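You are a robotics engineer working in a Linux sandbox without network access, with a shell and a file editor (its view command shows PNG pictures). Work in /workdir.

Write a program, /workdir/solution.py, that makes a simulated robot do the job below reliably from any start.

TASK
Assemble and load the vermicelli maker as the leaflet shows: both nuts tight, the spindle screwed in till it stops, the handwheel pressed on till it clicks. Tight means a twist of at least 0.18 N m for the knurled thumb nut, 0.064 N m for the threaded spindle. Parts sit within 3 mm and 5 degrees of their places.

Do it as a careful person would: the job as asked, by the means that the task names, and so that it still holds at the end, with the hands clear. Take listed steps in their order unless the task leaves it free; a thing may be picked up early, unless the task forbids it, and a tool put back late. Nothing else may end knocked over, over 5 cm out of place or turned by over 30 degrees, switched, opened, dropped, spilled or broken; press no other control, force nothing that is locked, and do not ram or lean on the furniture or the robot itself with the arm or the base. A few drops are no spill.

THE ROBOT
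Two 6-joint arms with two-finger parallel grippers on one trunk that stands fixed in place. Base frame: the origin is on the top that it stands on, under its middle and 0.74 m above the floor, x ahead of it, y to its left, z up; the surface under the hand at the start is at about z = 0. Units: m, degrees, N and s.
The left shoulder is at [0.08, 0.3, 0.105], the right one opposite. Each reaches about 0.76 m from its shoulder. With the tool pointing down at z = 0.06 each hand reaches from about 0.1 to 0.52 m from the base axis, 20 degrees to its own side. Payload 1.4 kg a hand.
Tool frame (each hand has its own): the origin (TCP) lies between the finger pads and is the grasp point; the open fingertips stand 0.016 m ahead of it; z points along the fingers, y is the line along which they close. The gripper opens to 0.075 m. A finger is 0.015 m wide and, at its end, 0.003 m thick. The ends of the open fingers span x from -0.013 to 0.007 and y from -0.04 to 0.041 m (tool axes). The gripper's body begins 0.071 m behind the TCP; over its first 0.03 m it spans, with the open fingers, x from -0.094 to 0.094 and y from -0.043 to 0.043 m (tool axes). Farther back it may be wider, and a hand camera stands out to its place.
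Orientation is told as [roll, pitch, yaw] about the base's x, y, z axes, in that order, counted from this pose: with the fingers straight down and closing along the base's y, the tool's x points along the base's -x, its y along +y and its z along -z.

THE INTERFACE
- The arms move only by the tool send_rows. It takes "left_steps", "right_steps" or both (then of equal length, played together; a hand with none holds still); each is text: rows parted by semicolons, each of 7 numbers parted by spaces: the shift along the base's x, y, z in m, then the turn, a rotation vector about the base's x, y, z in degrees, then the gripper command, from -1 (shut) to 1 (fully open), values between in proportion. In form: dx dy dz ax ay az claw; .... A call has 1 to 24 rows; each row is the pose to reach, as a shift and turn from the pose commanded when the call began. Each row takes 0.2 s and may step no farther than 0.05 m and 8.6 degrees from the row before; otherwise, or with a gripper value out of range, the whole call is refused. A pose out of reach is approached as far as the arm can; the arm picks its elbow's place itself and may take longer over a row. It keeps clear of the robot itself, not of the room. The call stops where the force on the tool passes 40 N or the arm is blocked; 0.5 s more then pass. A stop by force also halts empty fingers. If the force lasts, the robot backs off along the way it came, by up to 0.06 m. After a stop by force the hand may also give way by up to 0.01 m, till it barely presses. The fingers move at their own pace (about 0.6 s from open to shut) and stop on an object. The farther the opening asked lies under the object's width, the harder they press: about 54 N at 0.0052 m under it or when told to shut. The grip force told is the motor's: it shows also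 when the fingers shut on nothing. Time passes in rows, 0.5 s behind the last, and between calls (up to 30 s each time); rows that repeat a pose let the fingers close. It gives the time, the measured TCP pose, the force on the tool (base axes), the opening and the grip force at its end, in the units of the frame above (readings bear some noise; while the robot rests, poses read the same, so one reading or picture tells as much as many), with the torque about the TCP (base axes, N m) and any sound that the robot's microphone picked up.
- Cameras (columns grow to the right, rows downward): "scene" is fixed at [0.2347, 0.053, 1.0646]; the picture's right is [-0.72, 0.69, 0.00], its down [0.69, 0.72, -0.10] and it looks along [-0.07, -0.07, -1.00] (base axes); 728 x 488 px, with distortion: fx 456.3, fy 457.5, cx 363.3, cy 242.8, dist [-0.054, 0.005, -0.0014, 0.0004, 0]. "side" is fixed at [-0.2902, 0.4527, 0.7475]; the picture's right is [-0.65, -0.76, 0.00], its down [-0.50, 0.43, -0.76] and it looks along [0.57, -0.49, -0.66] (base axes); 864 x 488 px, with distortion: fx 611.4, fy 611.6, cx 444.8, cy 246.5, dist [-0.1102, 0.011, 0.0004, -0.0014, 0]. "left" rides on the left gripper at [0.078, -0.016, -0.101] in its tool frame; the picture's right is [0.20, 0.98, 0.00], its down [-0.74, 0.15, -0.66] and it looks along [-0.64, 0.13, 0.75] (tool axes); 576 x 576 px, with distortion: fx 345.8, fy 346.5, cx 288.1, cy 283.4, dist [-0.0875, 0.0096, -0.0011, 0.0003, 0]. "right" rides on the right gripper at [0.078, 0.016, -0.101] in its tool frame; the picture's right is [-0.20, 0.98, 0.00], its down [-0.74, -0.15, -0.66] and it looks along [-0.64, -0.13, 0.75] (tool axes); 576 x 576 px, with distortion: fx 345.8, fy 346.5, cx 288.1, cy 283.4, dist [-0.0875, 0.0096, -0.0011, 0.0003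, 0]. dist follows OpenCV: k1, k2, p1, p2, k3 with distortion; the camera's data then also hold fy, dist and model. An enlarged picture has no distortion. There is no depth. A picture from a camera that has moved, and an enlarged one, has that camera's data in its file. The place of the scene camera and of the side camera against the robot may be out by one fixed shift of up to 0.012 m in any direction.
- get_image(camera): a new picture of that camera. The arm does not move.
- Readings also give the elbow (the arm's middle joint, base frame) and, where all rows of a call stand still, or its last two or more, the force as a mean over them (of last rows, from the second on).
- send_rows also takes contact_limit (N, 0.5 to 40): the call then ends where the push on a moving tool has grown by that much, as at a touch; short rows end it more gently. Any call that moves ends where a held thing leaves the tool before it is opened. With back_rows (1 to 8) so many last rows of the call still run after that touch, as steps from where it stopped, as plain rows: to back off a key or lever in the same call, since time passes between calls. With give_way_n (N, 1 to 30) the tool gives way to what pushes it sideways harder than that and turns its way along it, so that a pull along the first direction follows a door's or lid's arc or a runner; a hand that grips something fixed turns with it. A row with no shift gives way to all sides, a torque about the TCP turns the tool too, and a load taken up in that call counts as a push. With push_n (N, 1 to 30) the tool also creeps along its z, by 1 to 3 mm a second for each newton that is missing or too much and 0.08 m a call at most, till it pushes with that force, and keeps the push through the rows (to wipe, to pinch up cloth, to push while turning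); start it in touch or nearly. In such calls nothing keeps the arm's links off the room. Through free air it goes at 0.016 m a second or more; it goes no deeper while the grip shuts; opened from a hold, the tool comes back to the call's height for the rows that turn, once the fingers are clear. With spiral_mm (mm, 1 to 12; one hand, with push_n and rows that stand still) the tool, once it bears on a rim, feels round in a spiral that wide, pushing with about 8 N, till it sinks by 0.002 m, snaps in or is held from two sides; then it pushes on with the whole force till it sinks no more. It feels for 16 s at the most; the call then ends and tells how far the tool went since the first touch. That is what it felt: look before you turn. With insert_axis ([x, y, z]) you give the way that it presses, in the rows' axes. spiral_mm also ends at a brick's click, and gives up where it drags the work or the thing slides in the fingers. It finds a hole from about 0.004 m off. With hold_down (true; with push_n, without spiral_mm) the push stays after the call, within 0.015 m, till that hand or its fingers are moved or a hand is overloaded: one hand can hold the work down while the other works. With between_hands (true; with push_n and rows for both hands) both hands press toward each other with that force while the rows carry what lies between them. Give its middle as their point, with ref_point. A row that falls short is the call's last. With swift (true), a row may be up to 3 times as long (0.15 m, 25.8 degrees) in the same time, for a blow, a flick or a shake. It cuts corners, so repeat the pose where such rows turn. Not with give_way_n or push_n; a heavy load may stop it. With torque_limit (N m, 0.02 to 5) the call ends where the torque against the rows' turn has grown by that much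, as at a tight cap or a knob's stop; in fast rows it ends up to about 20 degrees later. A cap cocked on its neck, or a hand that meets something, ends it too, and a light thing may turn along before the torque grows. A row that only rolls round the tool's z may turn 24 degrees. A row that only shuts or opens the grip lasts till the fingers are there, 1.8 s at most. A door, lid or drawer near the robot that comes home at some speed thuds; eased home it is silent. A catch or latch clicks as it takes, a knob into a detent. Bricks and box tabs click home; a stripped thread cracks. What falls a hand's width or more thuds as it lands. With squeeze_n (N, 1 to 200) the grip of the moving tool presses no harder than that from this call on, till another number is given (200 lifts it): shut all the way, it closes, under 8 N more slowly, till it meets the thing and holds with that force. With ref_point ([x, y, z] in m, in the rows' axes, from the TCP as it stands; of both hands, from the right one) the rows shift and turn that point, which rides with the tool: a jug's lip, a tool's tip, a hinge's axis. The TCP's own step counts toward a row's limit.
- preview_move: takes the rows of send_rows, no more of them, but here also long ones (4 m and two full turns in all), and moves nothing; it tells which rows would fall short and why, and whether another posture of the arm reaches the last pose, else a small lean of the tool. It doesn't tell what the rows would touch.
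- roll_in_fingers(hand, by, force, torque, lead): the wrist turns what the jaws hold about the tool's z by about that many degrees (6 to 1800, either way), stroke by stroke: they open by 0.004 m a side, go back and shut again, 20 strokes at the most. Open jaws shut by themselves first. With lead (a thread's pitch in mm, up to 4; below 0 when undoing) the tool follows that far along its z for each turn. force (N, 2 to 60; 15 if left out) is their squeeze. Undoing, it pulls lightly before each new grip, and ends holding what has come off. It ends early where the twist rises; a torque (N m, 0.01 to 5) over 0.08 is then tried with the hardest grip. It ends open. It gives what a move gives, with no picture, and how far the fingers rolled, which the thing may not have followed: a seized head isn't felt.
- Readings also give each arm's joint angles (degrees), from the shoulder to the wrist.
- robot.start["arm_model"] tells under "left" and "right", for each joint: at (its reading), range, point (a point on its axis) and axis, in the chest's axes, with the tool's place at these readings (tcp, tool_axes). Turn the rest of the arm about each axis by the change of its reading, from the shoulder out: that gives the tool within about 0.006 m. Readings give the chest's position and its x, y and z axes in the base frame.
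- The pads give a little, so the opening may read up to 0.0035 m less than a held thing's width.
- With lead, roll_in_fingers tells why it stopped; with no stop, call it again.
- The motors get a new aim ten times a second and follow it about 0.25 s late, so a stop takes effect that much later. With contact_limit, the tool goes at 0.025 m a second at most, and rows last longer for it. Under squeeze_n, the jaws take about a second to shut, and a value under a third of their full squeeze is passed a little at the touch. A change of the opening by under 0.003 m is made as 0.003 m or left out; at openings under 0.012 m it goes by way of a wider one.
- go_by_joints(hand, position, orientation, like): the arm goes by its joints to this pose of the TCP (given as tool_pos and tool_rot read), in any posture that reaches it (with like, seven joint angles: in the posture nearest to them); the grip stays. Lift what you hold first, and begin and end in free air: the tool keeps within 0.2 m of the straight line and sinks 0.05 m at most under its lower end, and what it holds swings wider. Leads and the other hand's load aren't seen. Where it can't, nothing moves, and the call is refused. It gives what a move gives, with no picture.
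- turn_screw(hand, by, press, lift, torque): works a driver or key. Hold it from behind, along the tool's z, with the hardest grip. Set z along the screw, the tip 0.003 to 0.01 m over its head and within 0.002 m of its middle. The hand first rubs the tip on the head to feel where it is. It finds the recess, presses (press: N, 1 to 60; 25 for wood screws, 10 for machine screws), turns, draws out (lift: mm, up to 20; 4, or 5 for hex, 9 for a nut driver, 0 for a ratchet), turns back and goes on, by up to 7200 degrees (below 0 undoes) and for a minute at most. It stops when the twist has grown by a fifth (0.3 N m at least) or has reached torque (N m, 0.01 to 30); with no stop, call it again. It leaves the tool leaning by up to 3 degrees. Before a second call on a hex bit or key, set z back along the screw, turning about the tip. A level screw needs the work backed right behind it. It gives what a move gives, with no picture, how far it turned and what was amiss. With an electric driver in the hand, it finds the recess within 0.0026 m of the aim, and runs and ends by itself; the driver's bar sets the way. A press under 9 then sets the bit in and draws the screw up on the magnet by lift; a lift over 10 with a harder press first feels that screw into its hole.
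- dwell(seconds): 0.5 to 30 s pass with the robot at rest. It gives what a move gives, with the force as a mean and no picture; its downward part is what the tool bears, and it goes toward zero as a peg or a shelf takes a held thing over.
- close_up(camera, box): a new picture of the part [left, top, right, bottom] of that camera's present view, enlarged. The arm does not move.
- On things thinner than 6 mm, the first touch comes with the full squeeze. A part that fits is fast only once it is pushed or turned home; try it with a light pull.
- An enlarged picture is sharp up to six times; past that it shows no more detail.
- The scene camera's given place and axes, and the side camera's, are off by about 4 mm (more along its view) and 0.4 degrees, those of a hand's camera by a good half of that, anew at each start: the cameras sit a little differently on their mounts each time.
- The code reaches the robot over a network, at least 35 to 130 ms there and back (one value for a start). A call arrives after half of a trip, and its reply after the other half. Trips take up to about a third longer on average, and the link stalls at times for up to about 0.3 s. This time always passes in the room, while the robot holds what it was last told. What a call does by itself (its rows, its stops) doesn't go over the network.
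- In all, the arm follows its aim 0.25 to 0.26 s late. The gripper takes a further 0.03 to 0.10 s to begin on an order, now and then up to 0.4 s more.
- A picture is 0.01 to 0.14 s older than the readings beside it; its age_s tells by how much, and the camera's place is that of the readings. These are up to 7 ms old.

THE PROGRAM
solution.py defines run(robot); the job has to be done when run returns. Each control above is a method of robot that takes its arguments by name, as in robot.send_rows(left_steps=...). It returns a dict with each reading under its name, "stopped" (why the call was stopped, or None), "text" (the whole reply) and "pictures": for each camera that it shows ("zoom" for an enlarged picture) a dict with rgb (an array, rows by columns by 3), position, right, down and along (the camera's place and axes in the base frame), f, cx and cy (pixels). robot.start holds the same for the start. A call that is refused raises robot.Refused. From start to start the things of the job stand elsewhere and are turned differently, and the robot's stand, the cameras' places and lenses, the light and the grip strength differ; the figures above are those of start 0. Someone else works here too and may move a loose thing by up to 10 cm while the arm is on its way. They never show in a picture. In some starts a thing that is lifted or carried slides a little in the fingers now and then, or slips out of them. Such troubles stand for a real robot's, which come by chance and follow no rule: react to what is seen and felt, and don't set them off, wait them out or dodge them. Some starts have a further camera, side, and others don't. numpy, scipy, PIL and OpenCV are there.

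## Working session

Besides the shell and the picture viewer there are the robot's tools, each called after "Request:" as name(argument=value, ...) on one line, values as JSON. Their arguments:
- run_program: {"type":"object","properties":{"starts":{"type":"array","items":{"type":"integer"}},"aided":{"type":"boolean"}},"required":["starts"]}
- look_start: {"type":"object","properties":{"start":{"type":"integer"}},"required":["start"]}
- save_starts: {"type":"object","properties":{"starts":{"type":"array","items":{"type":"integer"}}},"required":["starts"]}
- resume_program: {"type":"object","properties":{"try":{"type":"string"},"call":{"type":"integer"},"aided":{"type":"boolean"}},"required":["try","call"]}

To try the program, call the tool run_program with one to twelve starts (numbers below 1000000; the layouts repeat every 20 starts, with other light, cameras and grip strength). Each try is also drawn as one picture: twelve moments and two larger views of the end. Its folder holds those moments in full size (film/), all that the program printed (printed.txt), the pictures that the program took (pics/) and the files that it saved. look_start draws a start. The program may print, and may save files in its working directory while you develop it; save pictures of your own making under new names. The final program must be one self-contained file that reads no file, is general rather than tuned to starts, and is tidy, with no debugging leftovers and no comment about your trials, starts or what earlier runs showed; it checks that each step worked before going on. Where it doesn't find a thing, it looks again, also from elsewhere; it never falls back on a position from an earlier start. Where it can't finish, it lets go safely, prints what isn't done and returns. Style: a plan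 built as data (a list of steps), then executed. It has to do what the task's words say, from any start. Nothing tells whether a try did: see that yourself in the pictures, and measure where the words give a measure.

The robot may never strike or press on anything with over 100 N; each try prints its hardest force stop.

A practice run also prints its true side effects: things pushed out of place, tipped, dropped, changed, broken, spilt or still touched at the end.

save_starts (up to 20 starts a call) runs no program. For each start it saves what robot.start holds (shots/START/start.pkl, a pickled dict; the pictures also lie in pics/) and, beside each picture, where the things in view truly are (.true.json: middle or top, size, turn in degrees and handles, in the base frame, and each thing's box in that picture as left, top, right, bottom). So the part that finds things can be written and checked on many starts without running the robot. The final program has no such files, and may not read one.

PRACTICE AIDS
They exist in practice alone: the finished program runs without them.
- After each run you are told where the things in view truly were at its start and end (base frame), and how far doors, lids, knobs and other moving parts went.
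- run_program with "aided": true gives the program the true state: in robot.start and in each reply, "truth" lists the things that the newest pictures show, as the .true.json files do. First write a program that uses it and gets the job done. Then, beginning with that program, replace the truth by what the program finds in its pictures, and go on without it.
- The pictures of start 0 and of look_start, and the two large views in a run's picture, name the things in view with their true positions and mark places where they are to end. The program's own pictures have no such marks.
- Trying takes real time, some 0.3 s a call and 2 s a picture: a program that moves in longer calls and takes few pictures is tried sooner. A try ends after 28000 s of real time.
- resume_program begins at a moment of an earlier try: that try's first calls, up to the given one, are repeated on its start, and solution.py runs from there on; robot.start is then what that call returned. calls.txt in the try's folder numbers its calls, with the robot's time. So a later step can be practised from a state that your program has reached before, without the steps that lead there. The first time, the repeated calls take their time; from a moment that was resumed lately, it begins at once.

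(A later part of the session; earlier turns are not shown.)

```bash
cd /workdir/work; cat p1_geom.py p3_parts.py p4_view.py
```

```text
import contextlib
import functools
import itertools
import re
from collections import Counter
from dataclasses import dataclass

import cv2
import numpy as np
from scipy.linalg import block_diag
from scipy.optimize import least_squares
from scipy.spatial import ConvexHull
from scipy.spatial.transform import Rotation

UP = np.array([0.0, 0.0, 1.0])
TOOL_DOWN = np.diag([-1.0, 1.0, -1.0])


# ---------------------------------------------------------------- poses

def unit(v):
    v = np.asarray(v, float)
    return v / max(np.linalg.norm(v), 1e-12)


def rot(vector):
    """Rotation matrix of a rotation vector in degrees."""
    return cv2.Rodrigues(np.radians(np.asarray(vector, float)))[0]


def rotvec(matrix):
    return Rotation.from_matrix(matrix[:3, :3]).as_rotvec(degrees=True)


def pose(position=(0, 0, 0), rotation=None):
    out = np.eye(4)
    out[:3, 3] = position
    if rotation is not None:
        out[:3, :3] = rotation
    return out


def inv(T):
    return pose(-T[:3, :3].T @ T[:3, 3], T[:3, :3].T)


def apply(T, points):
    return np.asarray(points, float) @ T[:3, :3].T + T[:3, 3]


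def shifted(T, shift):
    return pose(T[:3, 3] + shift, T[:3, :3])


def turned(T, vector, about=None):
    """T turned by a rotation vector (degrees, outer axes) about a point, by default its own origin."""
    about = T[:3, 3] if about is None else np.asarray(about, float)
    R = rot(vector)
    return pose(about + R @ (T[:3, 3] - about), R @ T[:3, :3])


def swing(a, b):
    """The shortest rotation vector (degrees) that takes direction a to direction b."""
    axis = np.cross(a, b)
    return unit(axis) * np.degrees(np.arctan2(np.linalg.norm(axis), np.dot(a, b)))


def angle(a, b):
    return np.degrees(np.arctan2(np.linalg.norm(np.cross(a, b)), np.dot(a, b)))


def upright(position, axis=UP):
    return pose(position, rot(swing(UP, unit(axis))))


def leaning(yaw, lean):
    """Tool axes: fingers down, then leaning forward by lean, then heading turned by yaw."""
    return rot([0, 0, yaw]) @ rot([0, -lean, 0]) @ TOOL_DOWN


def wrap(degrees, period=360.0):
    return (degrees + period / 2) % period - period / 2


def difference(a, b):
    """Shift (m) and turn (degrees) that lead from pose b to pose a."""
    return np.r_[a[:3, 3] - b[:3, 3], np.degrees(cv2.Rodrigues(a[:3, :3] @ b[:3, :3].T)[0].ravel())]


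def between(a, b, share):
    step = difference(b, a) * share
    return turned(shifted(a, step[:3]), step[3:])


def tilt(T):
    return angle(T[:3, 2], UP)


def heading(direction):
    return np.degrees(np.arctan2(direction[1], direction[0]))


def levelled(T, position):
    """T at another position, with its z axis swung upright."""
    return pose(position, rot(swing(T[:3, 2], UP)) @ T[:3, :3])


def from_segment(points, a, b):
    share = np.clip((points - a) @ (b - a) / np.dot(b - a, b - a), 0, 1)
    return np.linalg.norm(points - a - np.outer(share, b - a), axis=1)


# ---------------------------------------------------------------- the gripper

FINGER = ([(5, 16, 3), (-7, 16, 3), (8, -14, 9), (-31, -14, 9)],
          [(8, -14, 9), (-31, -14, 9), (11, -54, 25), (11, -64, 25), (-57, -36, 19), (-57, -64, 25)],
          [(-57, -36, 19), (-57, -64, 25), (-75, -46, 23), (-94, -51, 25), (-94, -64, 25)])
PAD = np.array([-0.0015, 0.0, 0.009])
FULL_OPENING = 0.075


def hand_pieces(gap, mirror):
    """Fingers (x, z and thickness at each corner), body, wrist and camera as convex pieces (mm, tool frame)."""
    fingers = [[(x, side * (gap / 2 + k * thick), z) for x, z, thick in piece for k in (0, 1)]
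               for side in (-1, 1) for piece in FINGER]
    motor = [(-44 + 31 * np.cos(t), 31 * np.sin(t), z) for t in np.arange(8) * np.pi / 4 for z in (-84, -200)]
    stalk = [(x, mirror * y + dy, z + dz) for x, y, z in ((-16, 4, -114), (80, 16, -110)) for dy in (-5, 5) for dz in (-5, 5)]
    return fingers + [box_corners((-92, -43, -84), (6, 43, -62)), box_corners((-92, -16, -106), (-70, 16, -84)), motor,
                      stalk, box_corners((72, mirror * 18 - 14, -126), (100, mirror * 18 + 14, -96))]


@functools.lru_cache(None)
def hand_shape(gap, mirror, with_camera):
    shape = Shape()
    for piece in hand_pieces(gap, mirror)[:None if with_camera else -2]:
        shape.hull(piece)
    return shape


@functools.lru_cache(None)
def hand_skin(gap, mirror, spacing):
    return skin(hand_pieces(gap, mirror), spacing)


def fingertip_allowance(points):
    """How much nearer to things than the rest of the hand its points may come."""
    return 0.006 * np.clip(1 + points[:, 2] / 0.025, 0, 1)


def fingertip_edges():
    """The outline of the open fingers as their own camera sees it."""
    shape = Shape()
    for side in (-1, 1):
        inner = [(7.0, 37.5, 16.3), (-5.6, 37.5, 16.0), (-29.7, 37.9, -14)]
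        outer = [(7.0, 39.7, 16.3), (7.0, 45.0, -12), (9.0, 51.7, -33)]
        for a, b in [inner[:2], inner[1:], outer[:2], outer[1:]]:
            shape.line(np.multiply(a, (1, side, 1)), np.multiply(b, (1, side, 1)))
    return shape


# ---------------------------------------------------------------- the things of the job (mm, origin under the middle)

POST = 58
HOLDER = (-5, -75)


def stand_shape():
    shape = Shape().block((-59.4, -84.4, 0), (59.4, 84.4, 12.5)).tube(40, 50, 35.9, 20.8).tube(50, 56, 35.9, 29)
    for z, r in ((56, 35.9), (56, 29), (50, 29), (50, 20.8), (40, 20.8), (40, 35.9)):
        shape.ring(z, r)
    for side in (-1, 1):
        at = (0, side * POST)
        shape.tube(12, 141, 7, at=at).limb(50, 141, 7, at).ring(141, 7, at)
        shape.tube(141, 162, 4, at=at).limb(141, 162, 4, at).ring(163, 3, at)
        shape.block((-13, min(side * 33, side * 72), 40), (13, max(side * 33, side * 72), 50), edges=False)
    return shape


def board_shape():
    return Shape().block((-129.7, -112.2, 0), (129.7, 112.2, 8))


def rack_shape():
    """The board with the spindle's holder and the crossbar's rests."""
    shape = board_shape().round(8, 38, 17.8, 6.6, HOLDER)
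    return shape.block((65, 28.5, 8), (115, 35.5, 16)).block((65, -35.5, 8), (115, -28.5, 16))


def leaflet_shape():
    sheet = [(0, -212, 0), (0, 212, 0), (153, 212, 265), (153, -212, 265)]
    shape = Shape().hull(sheet + [(193, -212, 0), (193, 212, 0)])
    for k in range(4):
        shape.line(sheet[k - 1], sheet[k])
    return shape


SHAPES = {
    "stand": stand_shape(),
    "board": board_shape(),
    "rack": rack_shape(),
    "leaflet": leaflet_shape(),
    "die": Shape().tube(0, 18, 28.5, 25.5).tube(0, 4, 28.2).limb(2, 18, 28.5)
                  .ring(18, 28.5).ring(18, 25.5).ring(4, 25.5).ring(0, 27.5),
    "barrel": Shape().round(0, 68, 25, 22.3).ring(0, 22.3),
    "dough": Shape().tube(3, 55, 21).tube(0, 58, 18).limb(3, 55, 21).ring(58, 18).ring(0, 18).ring(55, 21).ring(3, 21),
    "piston": Shape().round(1.5, 9, 21.4).tube(0, 9, 19.9).ring(0, 19.9).round(9, 23, 7.5),
    "crossbar": Shape().block((-14, -75, 0), (14, 75, 10)).round(10, 16, 12.5, 6.5)
                       .ring(10, 4.8, (0, POST)).ring(10, 4.8, (0, -POST)),
    "nut": Shape().tube(5, 16, 14, 4.2).limb(5, 16, 14.3).ring(5, 14).ring(16, 14).ring(16, 4.2)
                  .round(0, 5, 9).ring(0, 4.2),
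    "spindle": Shape().round(0, 10, 4.7).round(10, 64, 5.8).round(64, 80.3, 12.7).round(80.3, 91, 4.9)
                      .tube(91, 94, 3.3).ring(94, 3.3),
    "handwheel": Shape().hoop(5, 37, 4.75).tube(0, 26, 11.1).limb(10, 26, 11.1).ring(26, 10.9),
}


@dataclass
class Grip:
    """A way to hold a part: how high over its foot the pads sit, how wide it is there and the usual leans (m, degrees, N)."""
    pads: float
    width: float
    leans: tuple = ()
    squeeze: float = 200.0
    sideways: tuple = (0.0,)
    spins: tuple = tuple(range(-180, 180, 15))

    def tool(self, spin, lean, sideways=0.0):
        """The tool's pose in the part's frame."""
        R = leaning(spin, lean)
        return pose(self.pads * UP + R[:, 1] * sideways - R @ PAD, R)

    def opening(self, more):
        return min(max(self.width + more, 0.014), FULL_OPENING)


GRIPS = {
    "die": [Grip(0.0155, 0.003, (0, 5, 10), sideways=(-0.027, 0.027)), Grip(0.009, 0.057)],
    "barrel": [Grip(0.052, 0.050, (10, 15, 20, 25)), Grip(0.038, 0.050)],
    "dough": [Grip(0.046, 0.042, (10, 20, 30, 40), squeeze=4.0), Grip(0.033, 0.042, squeeze=4.0)],
    "piston": [Grip(0.0195, 0.015, (10, 15, 20, 25, 30)), Grip(0.005, 0.043)],
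    "crossbar": [Grip(0.011, 0.028, (15, 20, 25, 30, 35), spins=(-90, 90))],
    "nut": [Grip(0.0125, 0.028, (10, 15, 20, 25, 30)), Grip(0.0105, 0.028)],
    "spindle": [Grip(0.0738, 0.026, (25, 30, 35, 40))],
    "handwheel": [Grip(0.020, 0.022, (30, 35, 40, 45, 50))],
}
REVERSIBLE = {"barrel", "dough"}


# ---------------------------------------------------------------- pictures and model fitting

SLACK = (0.0003, 0.0003, 0.003)


def camera_pose(picture):
    axes = np.array([picture["right"], picture["down"], picture["along"]], float).T
    return pose(picture["position"], Rotation.from_matrix(axes).as_matrix())


class View:
    """A picture without distortion, and where its camera stood."""

    def __init__(self, picture, place=None):
        self.T = camera_pose(picture) if place is None else place
        self.f, self.centre = float(picture["f"]), np.array([picture["cx"], picture["cy"]], float)
        self.rgb = np.ascontiguousarray(picture["rgb"], np.uint8)
        if picture.get("dist") is not None:
            lens = np.array([[self.f, 0, self.centre[0]], [0, picture.get("fy", self.f), self.centre[1]], [0, 0, 1]])
            ideal = lens.copy()
            ideal[1, 1] = self.f
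            self.rgb = cv2.undistort(self.rgb, lens, np.array(picture["dist"], float), None, ideal)
        self.size = np.array(self.rgb.shape[1::-1])
        self.blurs = {}

    @property
    def eye(self):
        return self.T[:3, 3]

    def project(self, points):
        local = apply(inv(self.T), np.atleast_2d(points))
        return self.centre + self.f * local[:, :2] / np.maximum(local[:, 2:], 1e-3), local[:, 2]

    def on_level(self, pixel, z):
        ray = self.T[:3, :3] @ np.append((np.asarray(pixel) - self.centre) / self.f, 1.0)
        return self.eye + ray * (z - self.eye[2]) / ray[2]

    def inside(self, pixels, margin=3):
        return np.all((pixels >= margin) & (pixels <= self.size - 1 - margin), axis=-1)

    def blurred(self, sigma):
        if sigma not in self.blurs:
            self.blurs[sigma] = cv2.GaussianBlur(self.rgb.astype(np.float32), (0, 0), sigma)
        return self.blurs[sigma]

    def sample(self, pixels, sigma=1.0):
        pixels = np.ascontiguousarray(pixels, np.float32)
        grid = pixels if pixels.ndim == 3 else pixels[None]
        values = cv2.remap(self.blurred(sigma), grid, None, cv2.INTER_LINEAR, borderMode=cv2.BORDER_REPLICATE)
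        return values if pixels.ndim == 3 else values[0]


class Outline:
    """The visible edge points of a placed shape in one view: pixels, normals and how they move with the shape."""

    def __init__(self, shape, T, view, blockers=(), spacing=7.0):
        eye = apply(inv(T), view.eye)
        points, ways = shape.edges(eye, max(spacing * np.linalg.norm(eye) / view.f, 0.0008))
        seen = ~shape.hides(points, eye, -0.0003)
        self.index = np.flatnonzero(seen)
        points, ways = apply(T, points[seen]), ways[seen] @ T[:3, :3].T
        pixels, depth = view.project(points)
        seen = view.inside(pixels) & (depth > 0.02)
        for other, place in blockers:
            back = inv(place)
            seen[seen] = ~other.hides(apply(back, points[seen]), apply(back, view.eye), 0.0003)
        self.index, self.points, self.pixels, depth = self.index[seen], points[seen], pixels[seen], depth[seen]
        along = view.project(self.points + 1e-4 * ways[seen])[0] - self.pixels
        along /= np.linalg.norm(along, axis=1, keepdims=True) + 1e-12
        self.normals = np.c_[-along[:, 1], along[:, 0]]
        slope = -np.sum(self.normals * (self.pixels - view.centre), axis=1)
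        pull = (np.c_[view.f * self.normals, slope] / depth[:, None]) @ view.T[:3, :3].T
        self.jacobian = np.c_[pull, np.cross(self.points - T[:3, 3], pull)]
        self.view = view

    def profiles(self, reach, stride):
        """Edge strength across each point, at offsets from -reach to reach strides."""
        steps = np.arange(-reach - 1, reach + 2) * stride
        across = self.pixels[:, None] + steps[None, :, None] * self.normals[:, None]
        along = 2.0 * stride * np.c_[self.normals[:, 1], -self.normals[:, 0]][:, None]
        colour = sum(self.view.sample(across + k * along, 0.9 * stride) for k in (-1, 0, 1)) / 3
        return np.linalg.norm(colour[:, 2:] - colour[:, :-2], axis=2)

    def match(self, reach, stride):
        """For each point the offset (pixels) to the likeliest edge, and how clear that edge is (0 to 1)."""
        strength = self.profiles(reach + 1, stride)
        before, here, after = strength[:, :-2], strength[:, 1:-1], strength[:, 2:]
        clear = np.where((here >= before) & (here > after), here ** 2 / (here ** 2 + 100.0), 0.0)
        steps = np.arange(-reach, reach + 1)
        best = np.argmax(clear * np.exp(-0.5 * (steps / (0.8 * reach)) ** 2), axis=1)
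        row = np.arange(len(best))
        a, b, c = before[row, best], here[row, best], after[row, best]
        fine = np.clip(0.5 * (a - c) / np.minimum(a - 2 * b + c, -1e-6), -0.5, 0.5)
        return (steps[best] + fine) * stride, clear[row, best]

    def best_shift(self, radius):
        """The shift in pixels, within a radius, that lays the outline on the picture's edges."""
        scale = max(radius / 20.0, 1.5)
        small = cv2.resize(self.view.rgb, None, fx=1 / scale, fy=1 / scale, interpolation=cv2.INTER_AREA)
        reach = int(np.ceil(radius / scale))
        maps = np.pad(edge_maps(small), ((0, 0), (reach + 1, reach + 1), (reach + 1, reach + 1)))
        total = np.zeros((2 * reach + 1, 2 * reach + 1), np.float32)
        cells = np.rint((self.pixels + 0.5) / scale - 0.5).astype(int) + 1
        for (u, v), k in zip(cells, direction_bins(self.normals)):
            total += maps[k, v:v + 2 * reach + 1, u:u + 2 * reach + 1]
        steps = np.arange(-reach, reach + 1)
        total *= 1 - 0.1 * (steps[:, None] ** 2 + steps ** 2) / reach ** 2
        v, u = np.unravel_index(np.argmax(total), total.shape)
        return np.array([steps[u], steps[v]]) * scale


def direction_bins(normals):
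    return np.rint(np.arctan2(normals[:, 1], normals[:, 0]) / np.pi * 8).astype(int) % 8


def edge_maps(rgb):
    """For eight directions, how clearly (0 to 1) each pixel lies on an edge across that direction."""
    image = cv2.GaussianBlur(rgb.astype(np.float32), (0, 0), 0.7)
    gx, gy = cv2.Sobel(image, -1, 1, 0) / 4, cv2.Sobel(image, -1, 0, 1) / 4
    xx, xy, yy = (gx * gx).sum(axis=2), (gx * gy).sum(axis=2), (gy * gy).sum(axis=2)
    maps = []
    for t in np.arange(8) * np.pi / 8:
        power = np.cos(t) ** 2 * xx + 2 * np.cos(t) * np.sin(t) * xy + np.sin(t) ** 2 * yy
        maps.append(power / (xx + yy + 200.0) * (power / (xx + yy + 1e-3)) ** 3)
    return np.array(maps, np.float32)


def stiffness(shift, turn, axes=None):
    """A prior on a pose from its spreads (m, degrees; one number or three along the given axes)."""
    axes = np.eye(3) if axes is None else axes[:3, :3]
    out = np.zeros((6, 6))
    out[:3, :3] = axes @ np.diag(np.ones(3) / np.square(shift)) @ axes.T
    out[3:, 3:] = axes @ np.diag(np.ones(3) / np.square(np.radians(turn))) @ axes.T
    return out


class Fit:
    """A fitted pose, with the share of its outline that lies on edges and the number of points on that outline."""

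    def __init__(self, T, score, count):
        self.T, self.score, self.count = T, score, count
        self.evidence = count * (score - 0.35)


def fit(shape, guess, views, prior, blockers=(), search=0.0, coarse=3):
    """Lay a shape on the edges in the views, starting from a guess that may be off by search (m) across the first view.

    Each of several views may be a little out of place against the others, most of all along its line of sight.
    """
    T, slips = guess.copy(), np.zeros((len(views), 3))
    if search:
        first = Outline(shape, T, views[0], blockers)
        if len(first.pixels) >= 10:
            depth = np.median(views[0].project(first.points)[1])
            shift = first.best_shift(search * views[0].f / depth) * depth / views[0].f
            T = shifted(T, views[0].T[:3, :2] @ shift)
    slack = SLACK if len(views) > 1 else 1e-6
    prior = block_diag(prior, *(stiffness(slack, 1, upright((0, 0, 0), T[:3, 3] - view.eye))[:3, :3] for view in views))
    for stride in [s for s in (4.0, 3.0, 2.0) if s <= coarse for _ in range(3)] + [1.0] * 4:
        outlines = [Outline(shape, shifted(T, slip), view, blockers) for view, slip in zip(views, slips)]
        counts = np.array([len(o.pixels) for o in outlines])
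        if counts.sum() < 10:
            return Fit(guess, 0.0, counts.sum())
        offset, clear = np.hstack([o.match(4, stride) for o in outlines if len(o.pixels)])
        J = np.c_[np.vstack([o.jacobian for o in outlines]), block_diag(*(o.jacobian[:, :3] for o in outlines))]
        away = np.r_[T[:3, 3] - guess[:3, 3], np.radians(rotvec(T[:3, :3] @ guess[:3, :3].T)), slips.ravel()]
        step = np.zeros(len(away))
        for width in (3.0, 2.0, 1.2, 1.0):
            weight = clear / (1 + ((offset - J @ step) / (width * stride)) ** 2) ** 2 / (2.0 * stride) ** 2
            step = np.linalg.solve(J.T @ (weight[:, None] * J) + prior, J.T @ (weight * offset) - prior @ away)
        T, slips = turned(shifted(T, step[:3]), np.degrees(step[3:6])), slips + step[6:].reshape(-1, 3)
    on_edge = clear * np.exp(-0.5 * ((offset - J @ step) / 1.3) ** 2)
    out = Fit(T, float(np.average(on_edge, weights=np.repeat(1 / (counts + 40), counts))), counts.sum())
    out.slips, out.each = slips, [round(float(np.mean(x)), 2) if len(x) else 0 for x in np.split(on_edge, np.cumsum(counts)[:-1])] #dbg
    return out #dbg


def fit_in_depth(shape, guess, views, prior, blockers, eye, depths):
    """The best of several fits that begin nearer to and farther from an eye."""
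    ray = unit(guess[:3, 3] - eye)
    rough = max((fit(shape, shifted(guess, depth * ray), views, prior, blockers) for depth in depths), key=lambda f: f.score)
    return fit(shape, rough.T, views, prior, blockers, coarse=2)
```

```bash
cd /workdir/work; cat p2_shape.py p5_chain.py dbg.py main1.py m_all.py mock.py t_plan.py t_seat.py ed.py dev.py
```

```text
# ---------------------------------------------------------------- shapes

FAR = 0.04


class Shape:
    """A thing as solids (which hide and collide) and the edges that a camera sees of it. Built in mm."""

    def __init__(self):
        self.tubes, self.hulls, self.corners = [], [], []
        self.rings, self.limbs, self.lines, self.hoops = [], [], [], []
        self.low, self.high = np.full(3, np.inf), np.full(3, -np.inf)

    @property
    def middle(self):
        return (self.low + self.high) / 2

    def cover(self, points):
        self.low = np.minimum(self.low, np.min(points, axis=0) / 1000)
        self.high = np.maximum(self.high, np.max(points, axis=0) / 1000)
        return self

    def ring(self, z, r, at=(0, 0)):
        self.rings.append(np.array([*at, z, r]) / 1000)
        return self

    def limb(self, z0, z1, r, at=(0, 0)):
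        self.limbs.append(np.array([*at, z0, z1, r]) / 1000)
        return self

    def line(self, a, b):
        self.lines.append(np.array([a, b]) / 1000)
        return self

    def hoop(self, z, radius, thickness):
        self.hoops.append(np.array([z, radius, thickness]) / 1000)
        return self.tube(z - 0.7 * thickness, z + 0.7 * thickness, radius + 0.7 * thickness, radius - 0.7 * thickness)

    def tube(self, z0, z1, outer, inner=0.0, at=(0, 0)):
        self.tubes.append(np.array([*at, z0, z1, outer, inner]) / 1000)
        rim = np.add(at, outer * np.array([(np.cos(t), np.sin(t)) for t in np.arange(16) * np.pi / 8]))
        self.corners.append(np.array([(x, y, z) for x, y in rim for z in (z0, z1)]) / 1000)
        return self.cover([(at[0] - outer, at[1] - outer, z0), (at[0] + outer, at[1] + outer, z1)])

    def round(self, z0, z1, outer, inner=0.0, at=(0, 0)):
        """A cylinder or tube with all its edges."""
        self.tube(z0, z1, outer, inner, at).limb(z0, z1, outer, at).ring(z0, outer, at).ring(z1, outer, at)
        return self.ring(z1, inner, at) if inner else self

    def hull(self, corners):
        self.hulls.append(np.unique(ConvexHull(np.array(corners) / 1000).equations.round(7), axis=0))
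        self.corners.append(np.array(corners) / 1000)
        return self.cover(corners)

    def block(self, low, high, edges=True):
        corners = box_corners(low, high)
        for a, b in itertools.combinations(corners, 2):
            if edges and np.count_nonzero(a != b) == 1:
                self.line(a, b)
        return self.hull(corners)

    def edges(self, eye, step):
        """Points along the edges and outlines as seen from eye, and their directions (own frame)."""
        points, ways = [], []

        def straight(a, b):
            n = int(np.clip(np.linalg.norm(b - a) / step, 2, 60))
            points.append(a + np.outer((np.arange(n) + 0.5) / n, b - a))
            ways.append(np.tile(unit(b - a), (n, 1)))

        def circle(r):
            n = int(np.clip(2 * np.pi * r / step, 12, 96))
            t = np.arange(n) * 2 * np.pi / n
            return np.c_[np.cos(t), np.sin(t), 0 * t], np.c_[-np.sin(t), np.cos(t), 0 * t]

        for x, y, z, r in self.rings:
            out, along = circle(r)
            points.append([x, y, z] + r * out)
            ways.append(along)
        for x, y, z0, z1, r in self.limbs:
            distance = np.hypot(eye[0] - x, eye[1] - y)
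            if distance > 1.15 * r:
                for side in (-1, 1):
                    t = np.arctan2(eye[1] - y, eye[0] - x) + side * np.arccos(r / distance)
                    foot = np.array([x + r * np.cos(t), y + r * np.sin(t), z0])
                    straight(foot, foot + (z1 - z0) * UP)
        for z, radius, r in self.hoops:
            out, along = circle(radius)
            core = z * UP + radius * out
            a, b = np.sum((eye - core) * out, axis=1), eye[2] - z
            for side in (-1, 1):
                t = np.arctan2(b, a) + side * np.arccos(np.clip(r / np.hypot(a, b), 0, 1))
                points.append(core + r * (np.cos(t)[:, None] * out + np.sin(t)[:, None] * UP))
                ways.append(along)
        for a, b in self.lines:
            straight(a, b)
        return np.vstack(points), np.vstack(ways)

    def hides(self, points, eye, grow):
        """Which points the solids, grown by so much, hide from eye (own frame)."""
        ray = eye - points
        hidden = np.zeros(len(points), bool)
        dz = np.where(np.abs(ray[:, 2]) < 1e-9, 1e-9, ray[:, 2])
        for x, y, z0, z1, outer, inner in self.tubes:
            ta, tb = (z0 - grow - points[:, 2]) / dz, (z1 + grow - points[:, 2]) / dz
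            t0, t1 = np.maximum(np.minimum(ta, tb), 0), np.minimum(np.maximum(ta, tb), 1)
            p, d = points[:, :2] - (x, y), ray[:, :2]
            nearest = np.clip(-np.sum(p * d, axis=1) / (np.sum(d * d, axis=1) + 1e-12), t0, t1)
            r0, r1, least = (np.linalg.norm(p + t[:, None] * d, axis=1) for t in (t0, t1, nearest))
            hidden |= (t0 < t1) & (least < outer + grow) & (np.maximum(r0, r1) > (inner - grow if inner else -1))
        for planes in self.hulls:
            height = points @ planes[:, :3].T + planes[:, 3] - grow
            rate = ray @ planes[:, :3].T
            t = -height / np.where(np.abs(rate) < 1e-12, 1e-12, rate)
            t0 = np.where(rate <= -1e-12, t, 0).max(axis=1, initial=0)
            t1 = np.where(rate > -1e-12, t, 1).min(axis=1, initial=1)
            hidden |= t0 < t1
        return hidden

    def distance(self, points):
        """How far each point is from the solids (own frame; below zero inside, FAR at the most)."""
        result = np.full(len(points), FAR)
        near = np.all((points > self.low - FAR) & (points < self.high + FAR), axis=1)
        if not near.any():
            return result
        points, best = points[near], result[near]
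        for x, y, z0, z1, outer, inner in self.tubes:
            r = np.hypot(points[:, 0] - x, points[:, 1] - y)
            dr = np.maximum(r - outer, inner - r if inner else -1.0)
            dz = np.maximum(z0 - points[:, 2], points[:, 2] - z1)
            best = np.minimum(best, np.hypot(np.maximum(dr, 0), np.maximum(dz, 0)) + np.minimum(np.maximum(dr, dz), 0))
        for planes in self.hulls:
            best = np.minimum(best, (points @ planes[:, :3].T + planes[:, 3]).max(axis=1))
        result[near] = best
        return result


class Cloth(Shape):
    """Something that is better avoided but gives way to a touch."""

    def distance(self, points):
        plain = super().distance(points)
        return np.maximum(plain, 0.0075 + 0.1 * plain)


class Squashed:
    """The look of a soft shape that is flattened to a share of its width along a direction."""

    def __init__(self, shape, direction, share):
        self.shape = shape
        self.squash, self.back = (np.eye(3) + (k - 1) * np.outer(direction, direction) for k in (share, 1 / share))

    def edges(self, eye, step):
        return [part @ self.squash for part in self.shape.edges(self.back @ eye, step)]

    def hides(self, points, eye, grow):
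        return self.shape.hides(points @ self.back, self.back @ eye, grow)


class Group:
    """Several placed shapes that act as one."""

    def __init__(self, members):
        self.members = [(shape, T, inv(T)) for shape, T in members]

    def edges(self, eye, step):
        found = [(*shape.edges(apply(back, eye), step), T) for shape, T, back in self.members]
        return np.vstack([apply(T, p) for p, _, T in found]), np.vstack([w @ T[:3, :3].T for _, w, T in found])

    def hides(self, points, eye, grow):
        hidden = np.zeros(len(points), bool)
        for shape, _, back in self.members:
            hidden |= shape.hides(apply(back, points), apply(back, eye), grow)
        return hidden

    def distance(self, points):
        best = np.full(len(points), FAR)
        for shape, _, back in self.members:
            best = np.minimum(best, shape.distance(apply(back, points)))
        return best


def box_corners(low, high):
    return np.array(list(itertools.product(*zip(low, high))), float)


def corners_of(shape, T):
    return apply(T, box_corners(shape.low, shape.high))


def skin(pieces, spacing):
    """Points (m) spread over the faces of convex pieces (mm)."""
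    points = []
    for corners in pieces:
        corners = np.array(corners, float)
        for a, b, c in corners[ConvexHull(corners).simplices]:
            n = int(max(np.linalg.norm(b - a), np.linalg.norm(c - a), np.linalg.norm(c - b)) / spacing) + 1
            i, j = np.array([(i, j) for i in range(n + 1) for j in range(n + 1 - i)]).T / n
            points.append(a + np.outer(i, b - a) + np.outer(j, c - a))
    points = np.vstack([np.array(corners, float) for corners in pieces] + points)
    return points[np.unique(np.rint(points / spacing), axis=0, return_index=True)[1]] / 1000


# ---------------------------------------------------------------- arm kinematics

class Chain:
    """The six joints of one arm (degrees), from the model that the robot tells at the start."""

    JOINTS = [0, 1, 3, 4, 5, 6]
    STIFFNESS = np.array([80.0, 80.0, 80.0, 10.0, 10.0, 10.0])

    def __init__(self, start, side):
        model = start["arm_model"][side]
        chest = pose(start["chest position"], np.array(start["chest axes"], float).T)
        self.rest = np.array(model["at"], float)[self.JOINTS]
        self.low, self.high = np.array(model["range"], float)[self.JOINTS].T
        self.points = apply(chest, np.array(model["point"])[self.JOINTS])
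        self.axes = np.array([chest[:3, :3] @ unit(model["axis"][j]) for j in self.JOINTS])
        self.tool = chest @ pose(model["tcp"], Rotation.from_matrix(np.array(model["tool_axes"]).T).as_matrix())
        self.base = self.points[0]

    def links(self, q):
        """The tool's pose, and each joint's point and axis."""
        R, t, points, axes = np.eye(3), np.zeros(3), [], []
        for point, axis, turn in zip(self.points, self.axes, q - self.rest):
            points.append(R @ point + t)
            axes.append(R @ axis)
            R = R @ rot(axis * turn)
            t = points[-1] - R @ point
        return pose(t, R) @ self.tool, np.array(points), np.array(axes)

    def forward(self, q):
        return self.links(q)[0]

    def jacobian(self, q):
        """The tool's pose, and its shift (m) and turn (degrees) per degree of each joint."""
        T, points, axes = self.links(q)
        return T, np.r_[np.radians(np.cross(axes, T[:3, 3] - points)).T, axes.T]

    def bearing(self, q, point, force, torque=(0, 0, 0)):
        """The aim that makes the soft joints, held at q, exert a force at a point and a torque."""
        _, points, axes = self.links(q)
        return q + np.degrees(np.sum((np.cross(point - points, force) + torque) * axes, axis=1) / self.STIFFNESS)

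    def solve(self, T, seed=None):
        """Joint angles for a tool pose, and whether they reach it."""
        if seed is None:
            wrist = apply(T, [-0.044, 0, -0.17]) - self.base
            seed = np.array([np.degrees(np.arctan2(wrist[1], wrist[0])) * np.sign(self.axes[0][2]), 10, 90, 60, 90, 0])
        q = np.array(seed, float)
        scale = np.array([300.0] * 3 + [1.0] * 3)
        for _ in range(25):
            now, J = self.jacobian(q)
            miss = scale * difference(T, now)
            if np.abs(miss).max() < 0.003:
                return q, True
            J = scale[:, None] * J
            step = np.linalg.solve(J.T @ J + 1e-3 * np.eye(6), J.T @ miss)
            q += step * min(1.0, 30 / np.abs(step).max())
        return q, False

    def margin(self, q):
        """How far (degrees) the joints stay from their ends, the elbow from its extremes and the wrist from the first axis."""
        return float(min((q - self.low).min(), (self.high - q).min(), q[2] - 25, 155 - q[2], q[1] + q[2] / 2 + 1))

    def loads(self, q):
        """Roughly the torque (N m) that the arm's weight puts on each joint."""
        T, points, axes = self.links(q)
        centres = np.array([points[1], (points[1] + points[2]) / 2, (points[2] + points[3]) / 2, points[3], points[4],
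                            apply(T, [-0.04, 0, -0.11])])
        weights = 9.8 * np.array([0.0, 1.3, 1.0, 0.45, 0.4, 0.8])
        levers = np.array([weights[j:] @ (centres[j:] - points[j]) for j in range(6)])
        return np.sum(np.cross(levers, -UP) * axes, axis=1)


class Errors:
    """How the true tool differs from the read one: joint offsets, flex, play, the tool's seat and the arm's foot."""

    SPREAD = np.r_[[2.5] * 6, 0.01, 0.15, 0.3, 0.6, 0.6, 0.01, 0.01, 0.01, 0.01, 0.3, 0.3, 0.01,
                   [1.5] * 3, [0.4] * 3, 8.0, 8.0, 2.0, 0.5, 0.5, 0.5]

    def __init__(self, chain, values=None):
        self.chain = chain
        self.values = np.zeros(30) if values is None else values
        self.offset, self.flex, self.play, seat, foot = self.values.reshape(5, 6)
        self.seat = pose(seat[:3] / 1000, rot(seat[3:]))
        self.foot = turned(pose(foot[:3] / 1000), foot[3:], chain.base)

    def bend(self, loads):
        return self.offset + self.flex * loads + self.play * np.tanh(loads / 0.15)

    def true(self, q, loads=None):
        bend = self.bend(self.chain.loads(q) if loads is None else loads)
        return self.foot @ self.chain.forward(q + bend) @ self.seat

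    def joints(self, T, seed=None):
        """The joint readings at which the tool truly has this pose, and their distance from the joints' ends."""
        bent, found = self.chain.solve(inv(self.foot) @ T @ inv(self.seat), seed)
        if not found:
            return bent, -90.0
        q = bent - self.bend(self.chain.loads(bent - self.offset))
        return q, self.chain.margin(q)

    def fitted(self, sightings):
        """The errors that best explain pairs of joint readings and true tool poses."""
        loads = [self.chain.loads(q) for q, _ in sightings]
        scale = np.array([1400.0] * 3 + [5.0] * 3)

        def misses(values):
            errors = Errors(self.chain, values)
            return np.concatenate([scale * difference(T, errors.true(q, load)) for (q, T), load in zip(sightings, loads)]
                                  + [values / self.SPREAD])

        return Errors(self.chain, least_squares(misses, self.values, loss="soft_l1", max_nfev=20).x)


# ================================================================ development only
import pickle, time, os, sys, types
np.set_printoptions(precision=4, suppress=True, linewidth=200)
DBG = dict(calls=0, fits=0)
def mm(v): return np.round(np.asarray(v) * 1e3, 1)
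def dd(a, b): return np.round(difference(a, b) * [1e3, 1e3, 1e3, 1, 1, 1], 1)
def log(*a): print(f"[{DBG['calls']} {DBG.get('clock',0):.0f}s]", *a, flush=True)
class Counting:
    def __init__(s, robot): s._r = robot; s.start = robot.start; s.Refused = robot.Refused
    def __getattr__(s, name):
        f = getattr(s._r, name)
        def call(**k):
            DBG['calls'] += 1; t0 = time.time(); r = f(**k); DBG['wall ' + name] = DBG.get('wall ' + name, 0) + time.time() - t0; DBG['n ' + name] = DBG.get('n ' + name, 0) + 1; DBG['clock'] = r.get('clock', DBG.get('clock', 0)); DBG['truth'] = r.get('truth', DBG.get('truth'))
            if name == 'send_rows':
                extra = [l for l in r['text'].split('\n') if l and not l.startswith(('clock', 'left_', 'right_', 'chest', 'left joints', 'right joints'))]
                if extra: log('  robot:', ' | '.join(extra)[:400])
            return r
        return call
def keep(tag, shape, T, views, blockers=(), **more):
    os.makedirs('fits', exist_ok=True); DBG['fits'] += 1
    for k, v in enumerate(views):
        im = v.rgb.copy()
        for u, w in Outline(shape, T, v, blockers, spacing=6).pixels: cv2.circle(im, (int(u * 16), int(w * 16)), 12, (255, 0, 255), -1, cv2.LINE_AA, 4)
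        cv2.imwrite(f"fits/{DBG['calls']:04d}_{DBG['fits']:03d}_{tag}_{k}.jpg", im[:, :, ::-1])
    if tag[:4] in ('see', 'load', 'part') or tag[:3] in ('see',) or tag[:2] == 'id':
        sys.modules.setdefault(Cell.__module__, types.ModuleType(Cell.__module__)).__dict__.update({k: v for k, v in globals().items() if isinstance(v, type)})
        pickle.dump(dict(tag=tag, T=T, views=[dict(rgb=cv2.imencode('.jpg', v.rgb, [1, 97])[1], T=v.T, f=v.f, centre=v.centre) for v in views], blockers=list(blockers), shape=shape, **more), open(f"fits/{DBG['calls']:04d}_{DBG['fits']:03d}_{tag}.pkl", 'wb'))
import types
class _P(pickle.Pickler):
    def persistent_id(s, o): return 'robot' if isinstance(o, Counting) else None
def save(cell, survey, name):
    sys.modules.setdefault(Cell.__module__, types.ModuleType(Cell.__module__)).__dict__.update({k: v for k, v in globals().items() if isinstance(v, type)})
    try:
        for e in [cell.scene] + [a.eye for a in cell.arms]: e.first.blurs = {}
        for a in cell.arms: a.reading = {k: v for k, v in a.reading.items() if k != 'pictures'}
        with open(name + '.pkl', 'wb') as f: _P(f).dump(dict(survey=survey, calls=DBG['calls']))
    except Exception as e: log('save failed', e)
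class _U(pickle.Unpickler):
    def find_class(s, m, n): return globals()[n] if n in globals() and (m.startswith('<run') or m == '__main__') else super().find_class(m, n)
    def persistent_load(s, p): return s.robot
def restore(robot, path):
    u = _U(open(path, 'rb')); u.robot = robot; D = u.load(); DBG['calls'] = D['calls']
    if robot: D['survey'].cell.note(robot.dwell(seconds=.5))
    return D['survey']
def quiet(f):
    def run(robot):
        sys.stdout=open('log.txt','w')
        try: f(Counting(robot))
        except Exception:
            import traceback; traceback.print_exc(file=sys.stdout); print(traceback.format_exc()[-300:],file=sys.__stdout__)
        finally: print({k: round(v) for k, v in DBG.items() if k[:2] in ('n ', 'wa')}, 'cpu', round(time.process_time())); sys.stdout.flush(); sys.stdout=sys.__stdout__
    return run
run = quiet(run)
"""Kinematic stand-in for smoke tests: python3 mock.py START"""
from t_plan import *
import dev
def main(start):
    os.makedirs('/tmp/mock',exist_ok=True); os.chdir('/tmp/mock')
    st=load(f'/workdir/shots/{start}/start.pkl'); W=world(start)
    class R:
        class Refused(Exception): pass
        def __init__(s):
            s.start=st; s.r={k:v for k,v in st.items() if k!='pictures'}; s.t=0
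            s.T={h:pose(st[h+'_tool_pos'],Rotation.from_euler('xyz',st[h+'_tool_rot'],degrees=True).as_matrix()@TOOL_DOWN) for h in('left','right')}
            s.ch={h:Chain(st,h) for h in s.T}
        def send_rows(s,**k):
            text=''
            for h in s.T:
                if h+'_steps' not in k: continue
                rows=np.array([r.split() for r in k[h+'_steps'].split(';')],float); assert len(rows)<=24 and abs(rows[:,6]).max()<=1.00001
                T0=P=s.T[h]; n=3 if k.get('swift') else 1
                for r in rows:
                    T=turned(shifted(T0,r[:3]),r[3:6]); d=difference(T,P); P=T; s.t+=.2
                    assert np.linalg.norm(d[:3])<=.05*n and np.linalg.norm(d[3:])<=8.6*n,d
                s.T[h]=T; w=sys._getframe(); width=0; names=[]; arm=None
                while w:
                    o=w.f_locals.get('self'); names.append(w.f_code.co_name)
                    if type(o).__name__=='Worker' and o.grip: width=o.grip.width
                    w=w.f_back
                if names[3]=='press' or 'press' in names[:4]: text='heard: click' if 'linspace' and s.t%3<1 else ''
                if 'press' not in names[:4]:
                    s.r[h+'_tool_pos']=list(T[:3,3]); s.r[h+'_tool_rot']=list(Rotation.from_matrix(T[:3,:3]@TOOL_DOWN).as_euler('xyz',degrees=True))
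                    q=s.ch[h].solve(T)[0]; s.r[h+'_joint angles']=[q[0],q[1],0,*q[2:]]
                s.r[h+'_finger_gap']=max((rows[-1,6]+1)/2*.075,width); s.r[h+'_moment']=[0,0,.4*(rows[-1,6]==-1)]
            s.t+=.5; return dict(s.r,text=text,stopped=None,clock=s.t)
        def get_image(s,camera): return dict(pictures={camera:dict(st['pictures'][camera],dist=None)})
        def close_up(s,camera,box): return dict(pictures={'zoom':dict(st['pictures'][camera],dist=None)})
    dev.fit=lambda shape,guess,*a,**k: Fit(guess,.9,100)
    dev.Arm.pressing=lambda s,path,force: list(path)
    def furn(s,*a): s.cell.stand,s.cell.fixed=W.stand,W.fixed
    def study(s,*a):
        if not s.cell.loose: s.cell.loose=W.loose
    dev.Survey.find_furnishings=furn; dev.Survey.study=study; dev.save=lambda *a:None
    dev.log=lambda *a: print(*a) if os.environ.get('V') or 'STEP' in a[0] or 'TROU' in a[0] else None
    r=R(); t=time.time(); dev.run(r); print('sim time',round(r.t),'cpu',round(time.time()-t))
main(int(sys.argv[1]))
from dev import *
import dev,time,os
DBG['verbose']=os.environ.get('V')
NAME={'rack':'spindle board','board':'barrel board','spindle':'threaded spindle','barrel':'press barrel','stand':'maker stand'}
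def world(s):
    st=load(f'/workdir/shots/{s}/start.pkl'); things={}
    for f in glob.glob(f'/workdir/shots/{s}/pics/*.true.json'):
        for t in json.load(open(f))['things']: things[t['name'],tuple(t['centre'])]=t
    tr=lambda kind:[t for t in things.values() if t['name'].endswith(NAME.get(kind,kind))]
    cell=Cell(type('R',(),{'start':st})())
    for a in cell.arms: a.q=a.aim=np.array([-35-10*a.mirror,-50,110,70,90,0.]); a.T=a.errors.true(a.q)
    def flat(kind):
        t=tr(kind)[0]; R=rot([0,0,t['yaw']+90]); return pose((np.array(t['centre'])-R@SHAPES[kind].middle)*[1,1,0],R)
    cell.stand=flat('stand')
    for k in ('board','rack','leaflet'): cell.fixed[k]=Thing(k,SHAPES[k],flat(k))
    cell.fixed['wall']=Thing('wall',Shape().block((-900, 0, 0), (1200, 300, 900), edges=False),pose([0,cell.stand[1,3]+.58,0]))
    for n in ('napkin','t-shirt'):
        for t in tr(n)[:1]: cell.fixed[n]=Thing('cloth',Cloth().tube(0,35,70).tube(0,60,45),pose([*t['centre'][:2],0]))
    for kind in GRIPS:
        for t in tr(kind):
            p=np.array(t['centre']); b=min((cell.fixed[k] for k in ('board','rack')),key=lambda b:np.linalg.norm(b.T[:3,3]-p)); o=(p-b.T[:3,3])[:2]/[.13,.1125]
            out=np.array([np.sign(o[0]),0,0]) if abs(o[0])>abs(o[1]) else np.array([0,np.sign(o[1]),0])
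            R=rot([0,0,t['yaw']-90]) if kind=='crossbar' else rot([0,0,t['yaw']+90])@rot([0,90,0]) if t['tilt']>80 else rot(np.cross(UP,out)*t['tilt'])
            if t['tilt']>80: R=rot([0,0,{1:-7,2:-96}.get(s,t['yaw']-90)])@rot([0,90,0])
            cell.add_loose(Thing(kind,SHAPES[kind],pose(p-R@SHAPES[kind].middle,R)))
    return cell
if __name__=='__main__':
  for s in map(int,sys.argv[1:]) if sys.argv[1:] else range(20):
    cell=world(s); out=[]; t00=time.time()
    for step in PLAN:
        P=Planner(cell,step); L=[]; dev.log=lambda *a:L.append(a); t0=time.time()
        if step.action=='screw':
            S=[Strokes(P,a) for a in cell.arms]; out.append('~'+'/'.join(f'{x.first-x.last:.0f}@{angle(x.hold[:3,2],-UP):.0f}' if x.hold is not None else '-' for x in S)); cell.mounted[step.part].T[2,3]=step.place; continue
        if not cell.lying(step.kind): out.append(step.kind+' ?'); cell.mounted[step.part]=Thing(step.kind,SHAPES[step.kind],pose([0,step.side,step.place])); continue
        part=min(cell.lying(step.kind),key=lambda t:tilt(t.T)); h=P.direct_hold(part); txt=step.kind[:3]+(f'({tilt(part.T):.0f})' if tilt(part.T)>20 else '')
        if h:
            w,hi=P.placing(h.arm,h.grip,inv(h.tool),[part]); txt+=f" {h.arm.side[0]}{angle(h.tool[:3,2],-UP)*-np.sign(h.tool[2,0]):.0f} {h.worth*1e3:.0f}/{w*1e3:.0f}"
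            if step.force:
                q=h.arm.reach(shifted(hi,-.015*UP)); txt+=f" m{h.arm.chain.margin(h.arm.chain.bearing(q,apply(cell.stand,P.centre),-38*UP)):.0f}"
        else:
            h=P.turning_hold(part); txt+=' TURN '+str([a[1:] for a in L if 'turning' in a[0]][-1:])
        if time.time()-t0>8: txt+=f' {time.time()-t0:.0f}s'
        if os.environ.get('V'): print(step.part,*L,sep='\n')
        out.append(txt); del cell.loose[part.name]; part.T=pose([0,step.side,step.place]); cell.mounted[step.part]=part
    print(s,f'{time.time()-t00:.0f}s',' | '.join(out),flush=True)
from t_slack import *
def seat(step,V,B):
    place=pose([0,step.side,step.place]); pr=stiffness(.003,(.02,.02,4.)); sh=SHAPES[step.kind]
    fs=[fit(sh,T,V,pr,B) for T in [place]+[shifted(place,.002*rot([0,0,y])[:,0]) for y in range(0,360,60)]]
    F=fit(sh,max(fs,key=lambda f:f.score).T,V,pr,B,coarse=2)
    return f"{step.kind} {F.score:.2f} {F.each} {mm(F.T[:3,3]-place[:3,3])} t{tilt(F.T):.1f}"
for s in sys.argv[1:]:
  for n,step,last,f in cases(s):
    if (last or (s,n) in(('61',227),('62',264))) and step.action=='lay':
        D=load(f);V=views_of(D);B=D['blockers']; k=PLAN.index(step); nxt=PLAN[k+1]; txt=seat(step,V,B)
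        if nxt.action=='lay' and nxt.kind in('dough','piston'): txt+='   | absent '+seat(nxt,V,B+[(SHAPES[step.kind],D['T'])])
        print(s,n,txt,flush=True)
def sub(f,a,b,n=1):
    s=open(f).read(); assert s.count(a)>=1,(f,a); open(f,'w').write(s.replace(a,b,n))
def cut(f,a,b,new):
    s=open(f).read(); i=s.index(a); j=s.index(b,i+1) if b else len(s); open(f,'w').write(s[:i]+new+s[j:])
import glob,pickle,json,sys
for f in sorted(glob.glob('/workdir/work/p[0-9]_*.py')):
    exec(compile(open(f).read(),f,'exec'))
from sheet import sheet
np.set_printoptions(precision=4,suppress=True,linewidth=170)
def load(p): return pickle.load(open(p,'rb'))
def draw(view,items,blockers=(),img=None):
    im=view.rgb.copy() if img is None else img
    for k,(sh,T) in enumerate(items):
        o=Outline(sh,T,view,blockers,spacing=5)
        for u,v in o.pixels: cv2.circle(im,(int(u*16),int(v*16)),12,[(255,0,255),(0,255,255),(255,0,0),(0,255,0)][k%4],-1,cv2.LINE_AA,4)
    return im
def fit_dims(make,dims,free,items,iters=6,strides=(3,2,2,1,1,1),sig=2.0):
    """items: list of [T, views, prior, blockers]"""
    dims=dict(dims); d0=dict(dims)
    for it,stride in enumerate(strides):
        n=len(free); A=np.eye(n)/sig**2; b=-np.array([dims[k]-d0[k] for k in free])/sig**2
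        sh=make(**dims); sc=[]
        for item in items:
            T,views,prior,bl=item
            F=fit(sh,T,views,prior,bl,coarse=stride); item[0]=T=F.T; sc.append(round(F.score,2))
            Js=[];offs=[];cl=[]
            for v in views:
                o=Outline(sh,T,v,bl)
                if not len(o.pixels): continue
                off,c=o.match(4,float(stride))
                eye=apply(inv(T),v.eye); st=max(7*np.linalg.norm(eye)/v.f,0.0008)
                P0=sh.edges(eye,st)[0]; cols=[]
                for k in free:
                    for e in (1e-4,-1e-4):
                        P1=make(**{**dims,k:dims[k]+e}).edges(eye,st)[0]
                        if len(P1)==len(P0): break
                    dP=((P1-P0)/e)[o.index]@T[:3,:3].T
                    cols.append(np.sum(dP*o.jacobian[:,:3],1))
                Js.append(np.c_[np.array(cols).T,o.jacobian]); offs.append(off); cl.append(c)
            J=np.vstack(Js); off=np.hstack(offs); w=np.hstack(cl)/(1+(off/(2.5*stride))**2)**2/4
            Hh=J.T@(w[:,None]*J); g=J.T@(w*off); Hp=np.linalg.inv(Hh[n:,n:]+prior)
            A+=Hh[:n,:n]-Hh[:n,n:]@Hp@Hh[n:,:n]; b+=g[:n]-Hh[:n,n:]@Hp@g[n:]
        s=np.linalg.solve(A,b)
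        for k,x in zip(free,s): dims[k]+=x
    sd=np.sqrt(np.diag(np.linalg.inv(A)))
    print({k:f'{dims[k]:.2f}+-{e:.2f}' for k,e in zip(free,sd)},sc)
    return dims
class U(pickle.Unpickler):
    def find_class(s,m,n):
        if n in globals() and (m.startswith('<run') or m=='__main__'): return globals()[n]
        return super().find_class(m,n)
def load(p): return U(open(p,'rb')).load()
def views_of(D):
    out=[]
    for v in D['views']:
        T=v['T']; out.append(View(dict(rgb=cv2.imdecode(v['rgb'],1),f=v['f'],cx=v['centre'][0],cy=v['centre'][1]),T))
    return out
def mm(v): return np.round(np.asarray(v) * 1e3, 1)
def dd(a, b): return np.round(difference(a, b) * [1e3, 1e3, 1e3, 1, 1, 1], 1)
def show(pattern,path='a.png',cols=3,w=450,last=12):
    fs=sorted(glob.glob(pattern))[-last:]
    sheet([cv2.imread(f)[:,:,::-1] for f in fs],path,cols,w,[f.split('/')[-1][:-4] for f in fs])
def log(*a): print(*a)
def keep(*a,**k): pass
DBG={}
class Counting: pass
exec(open('/workdir/work/main1.py').read())
```

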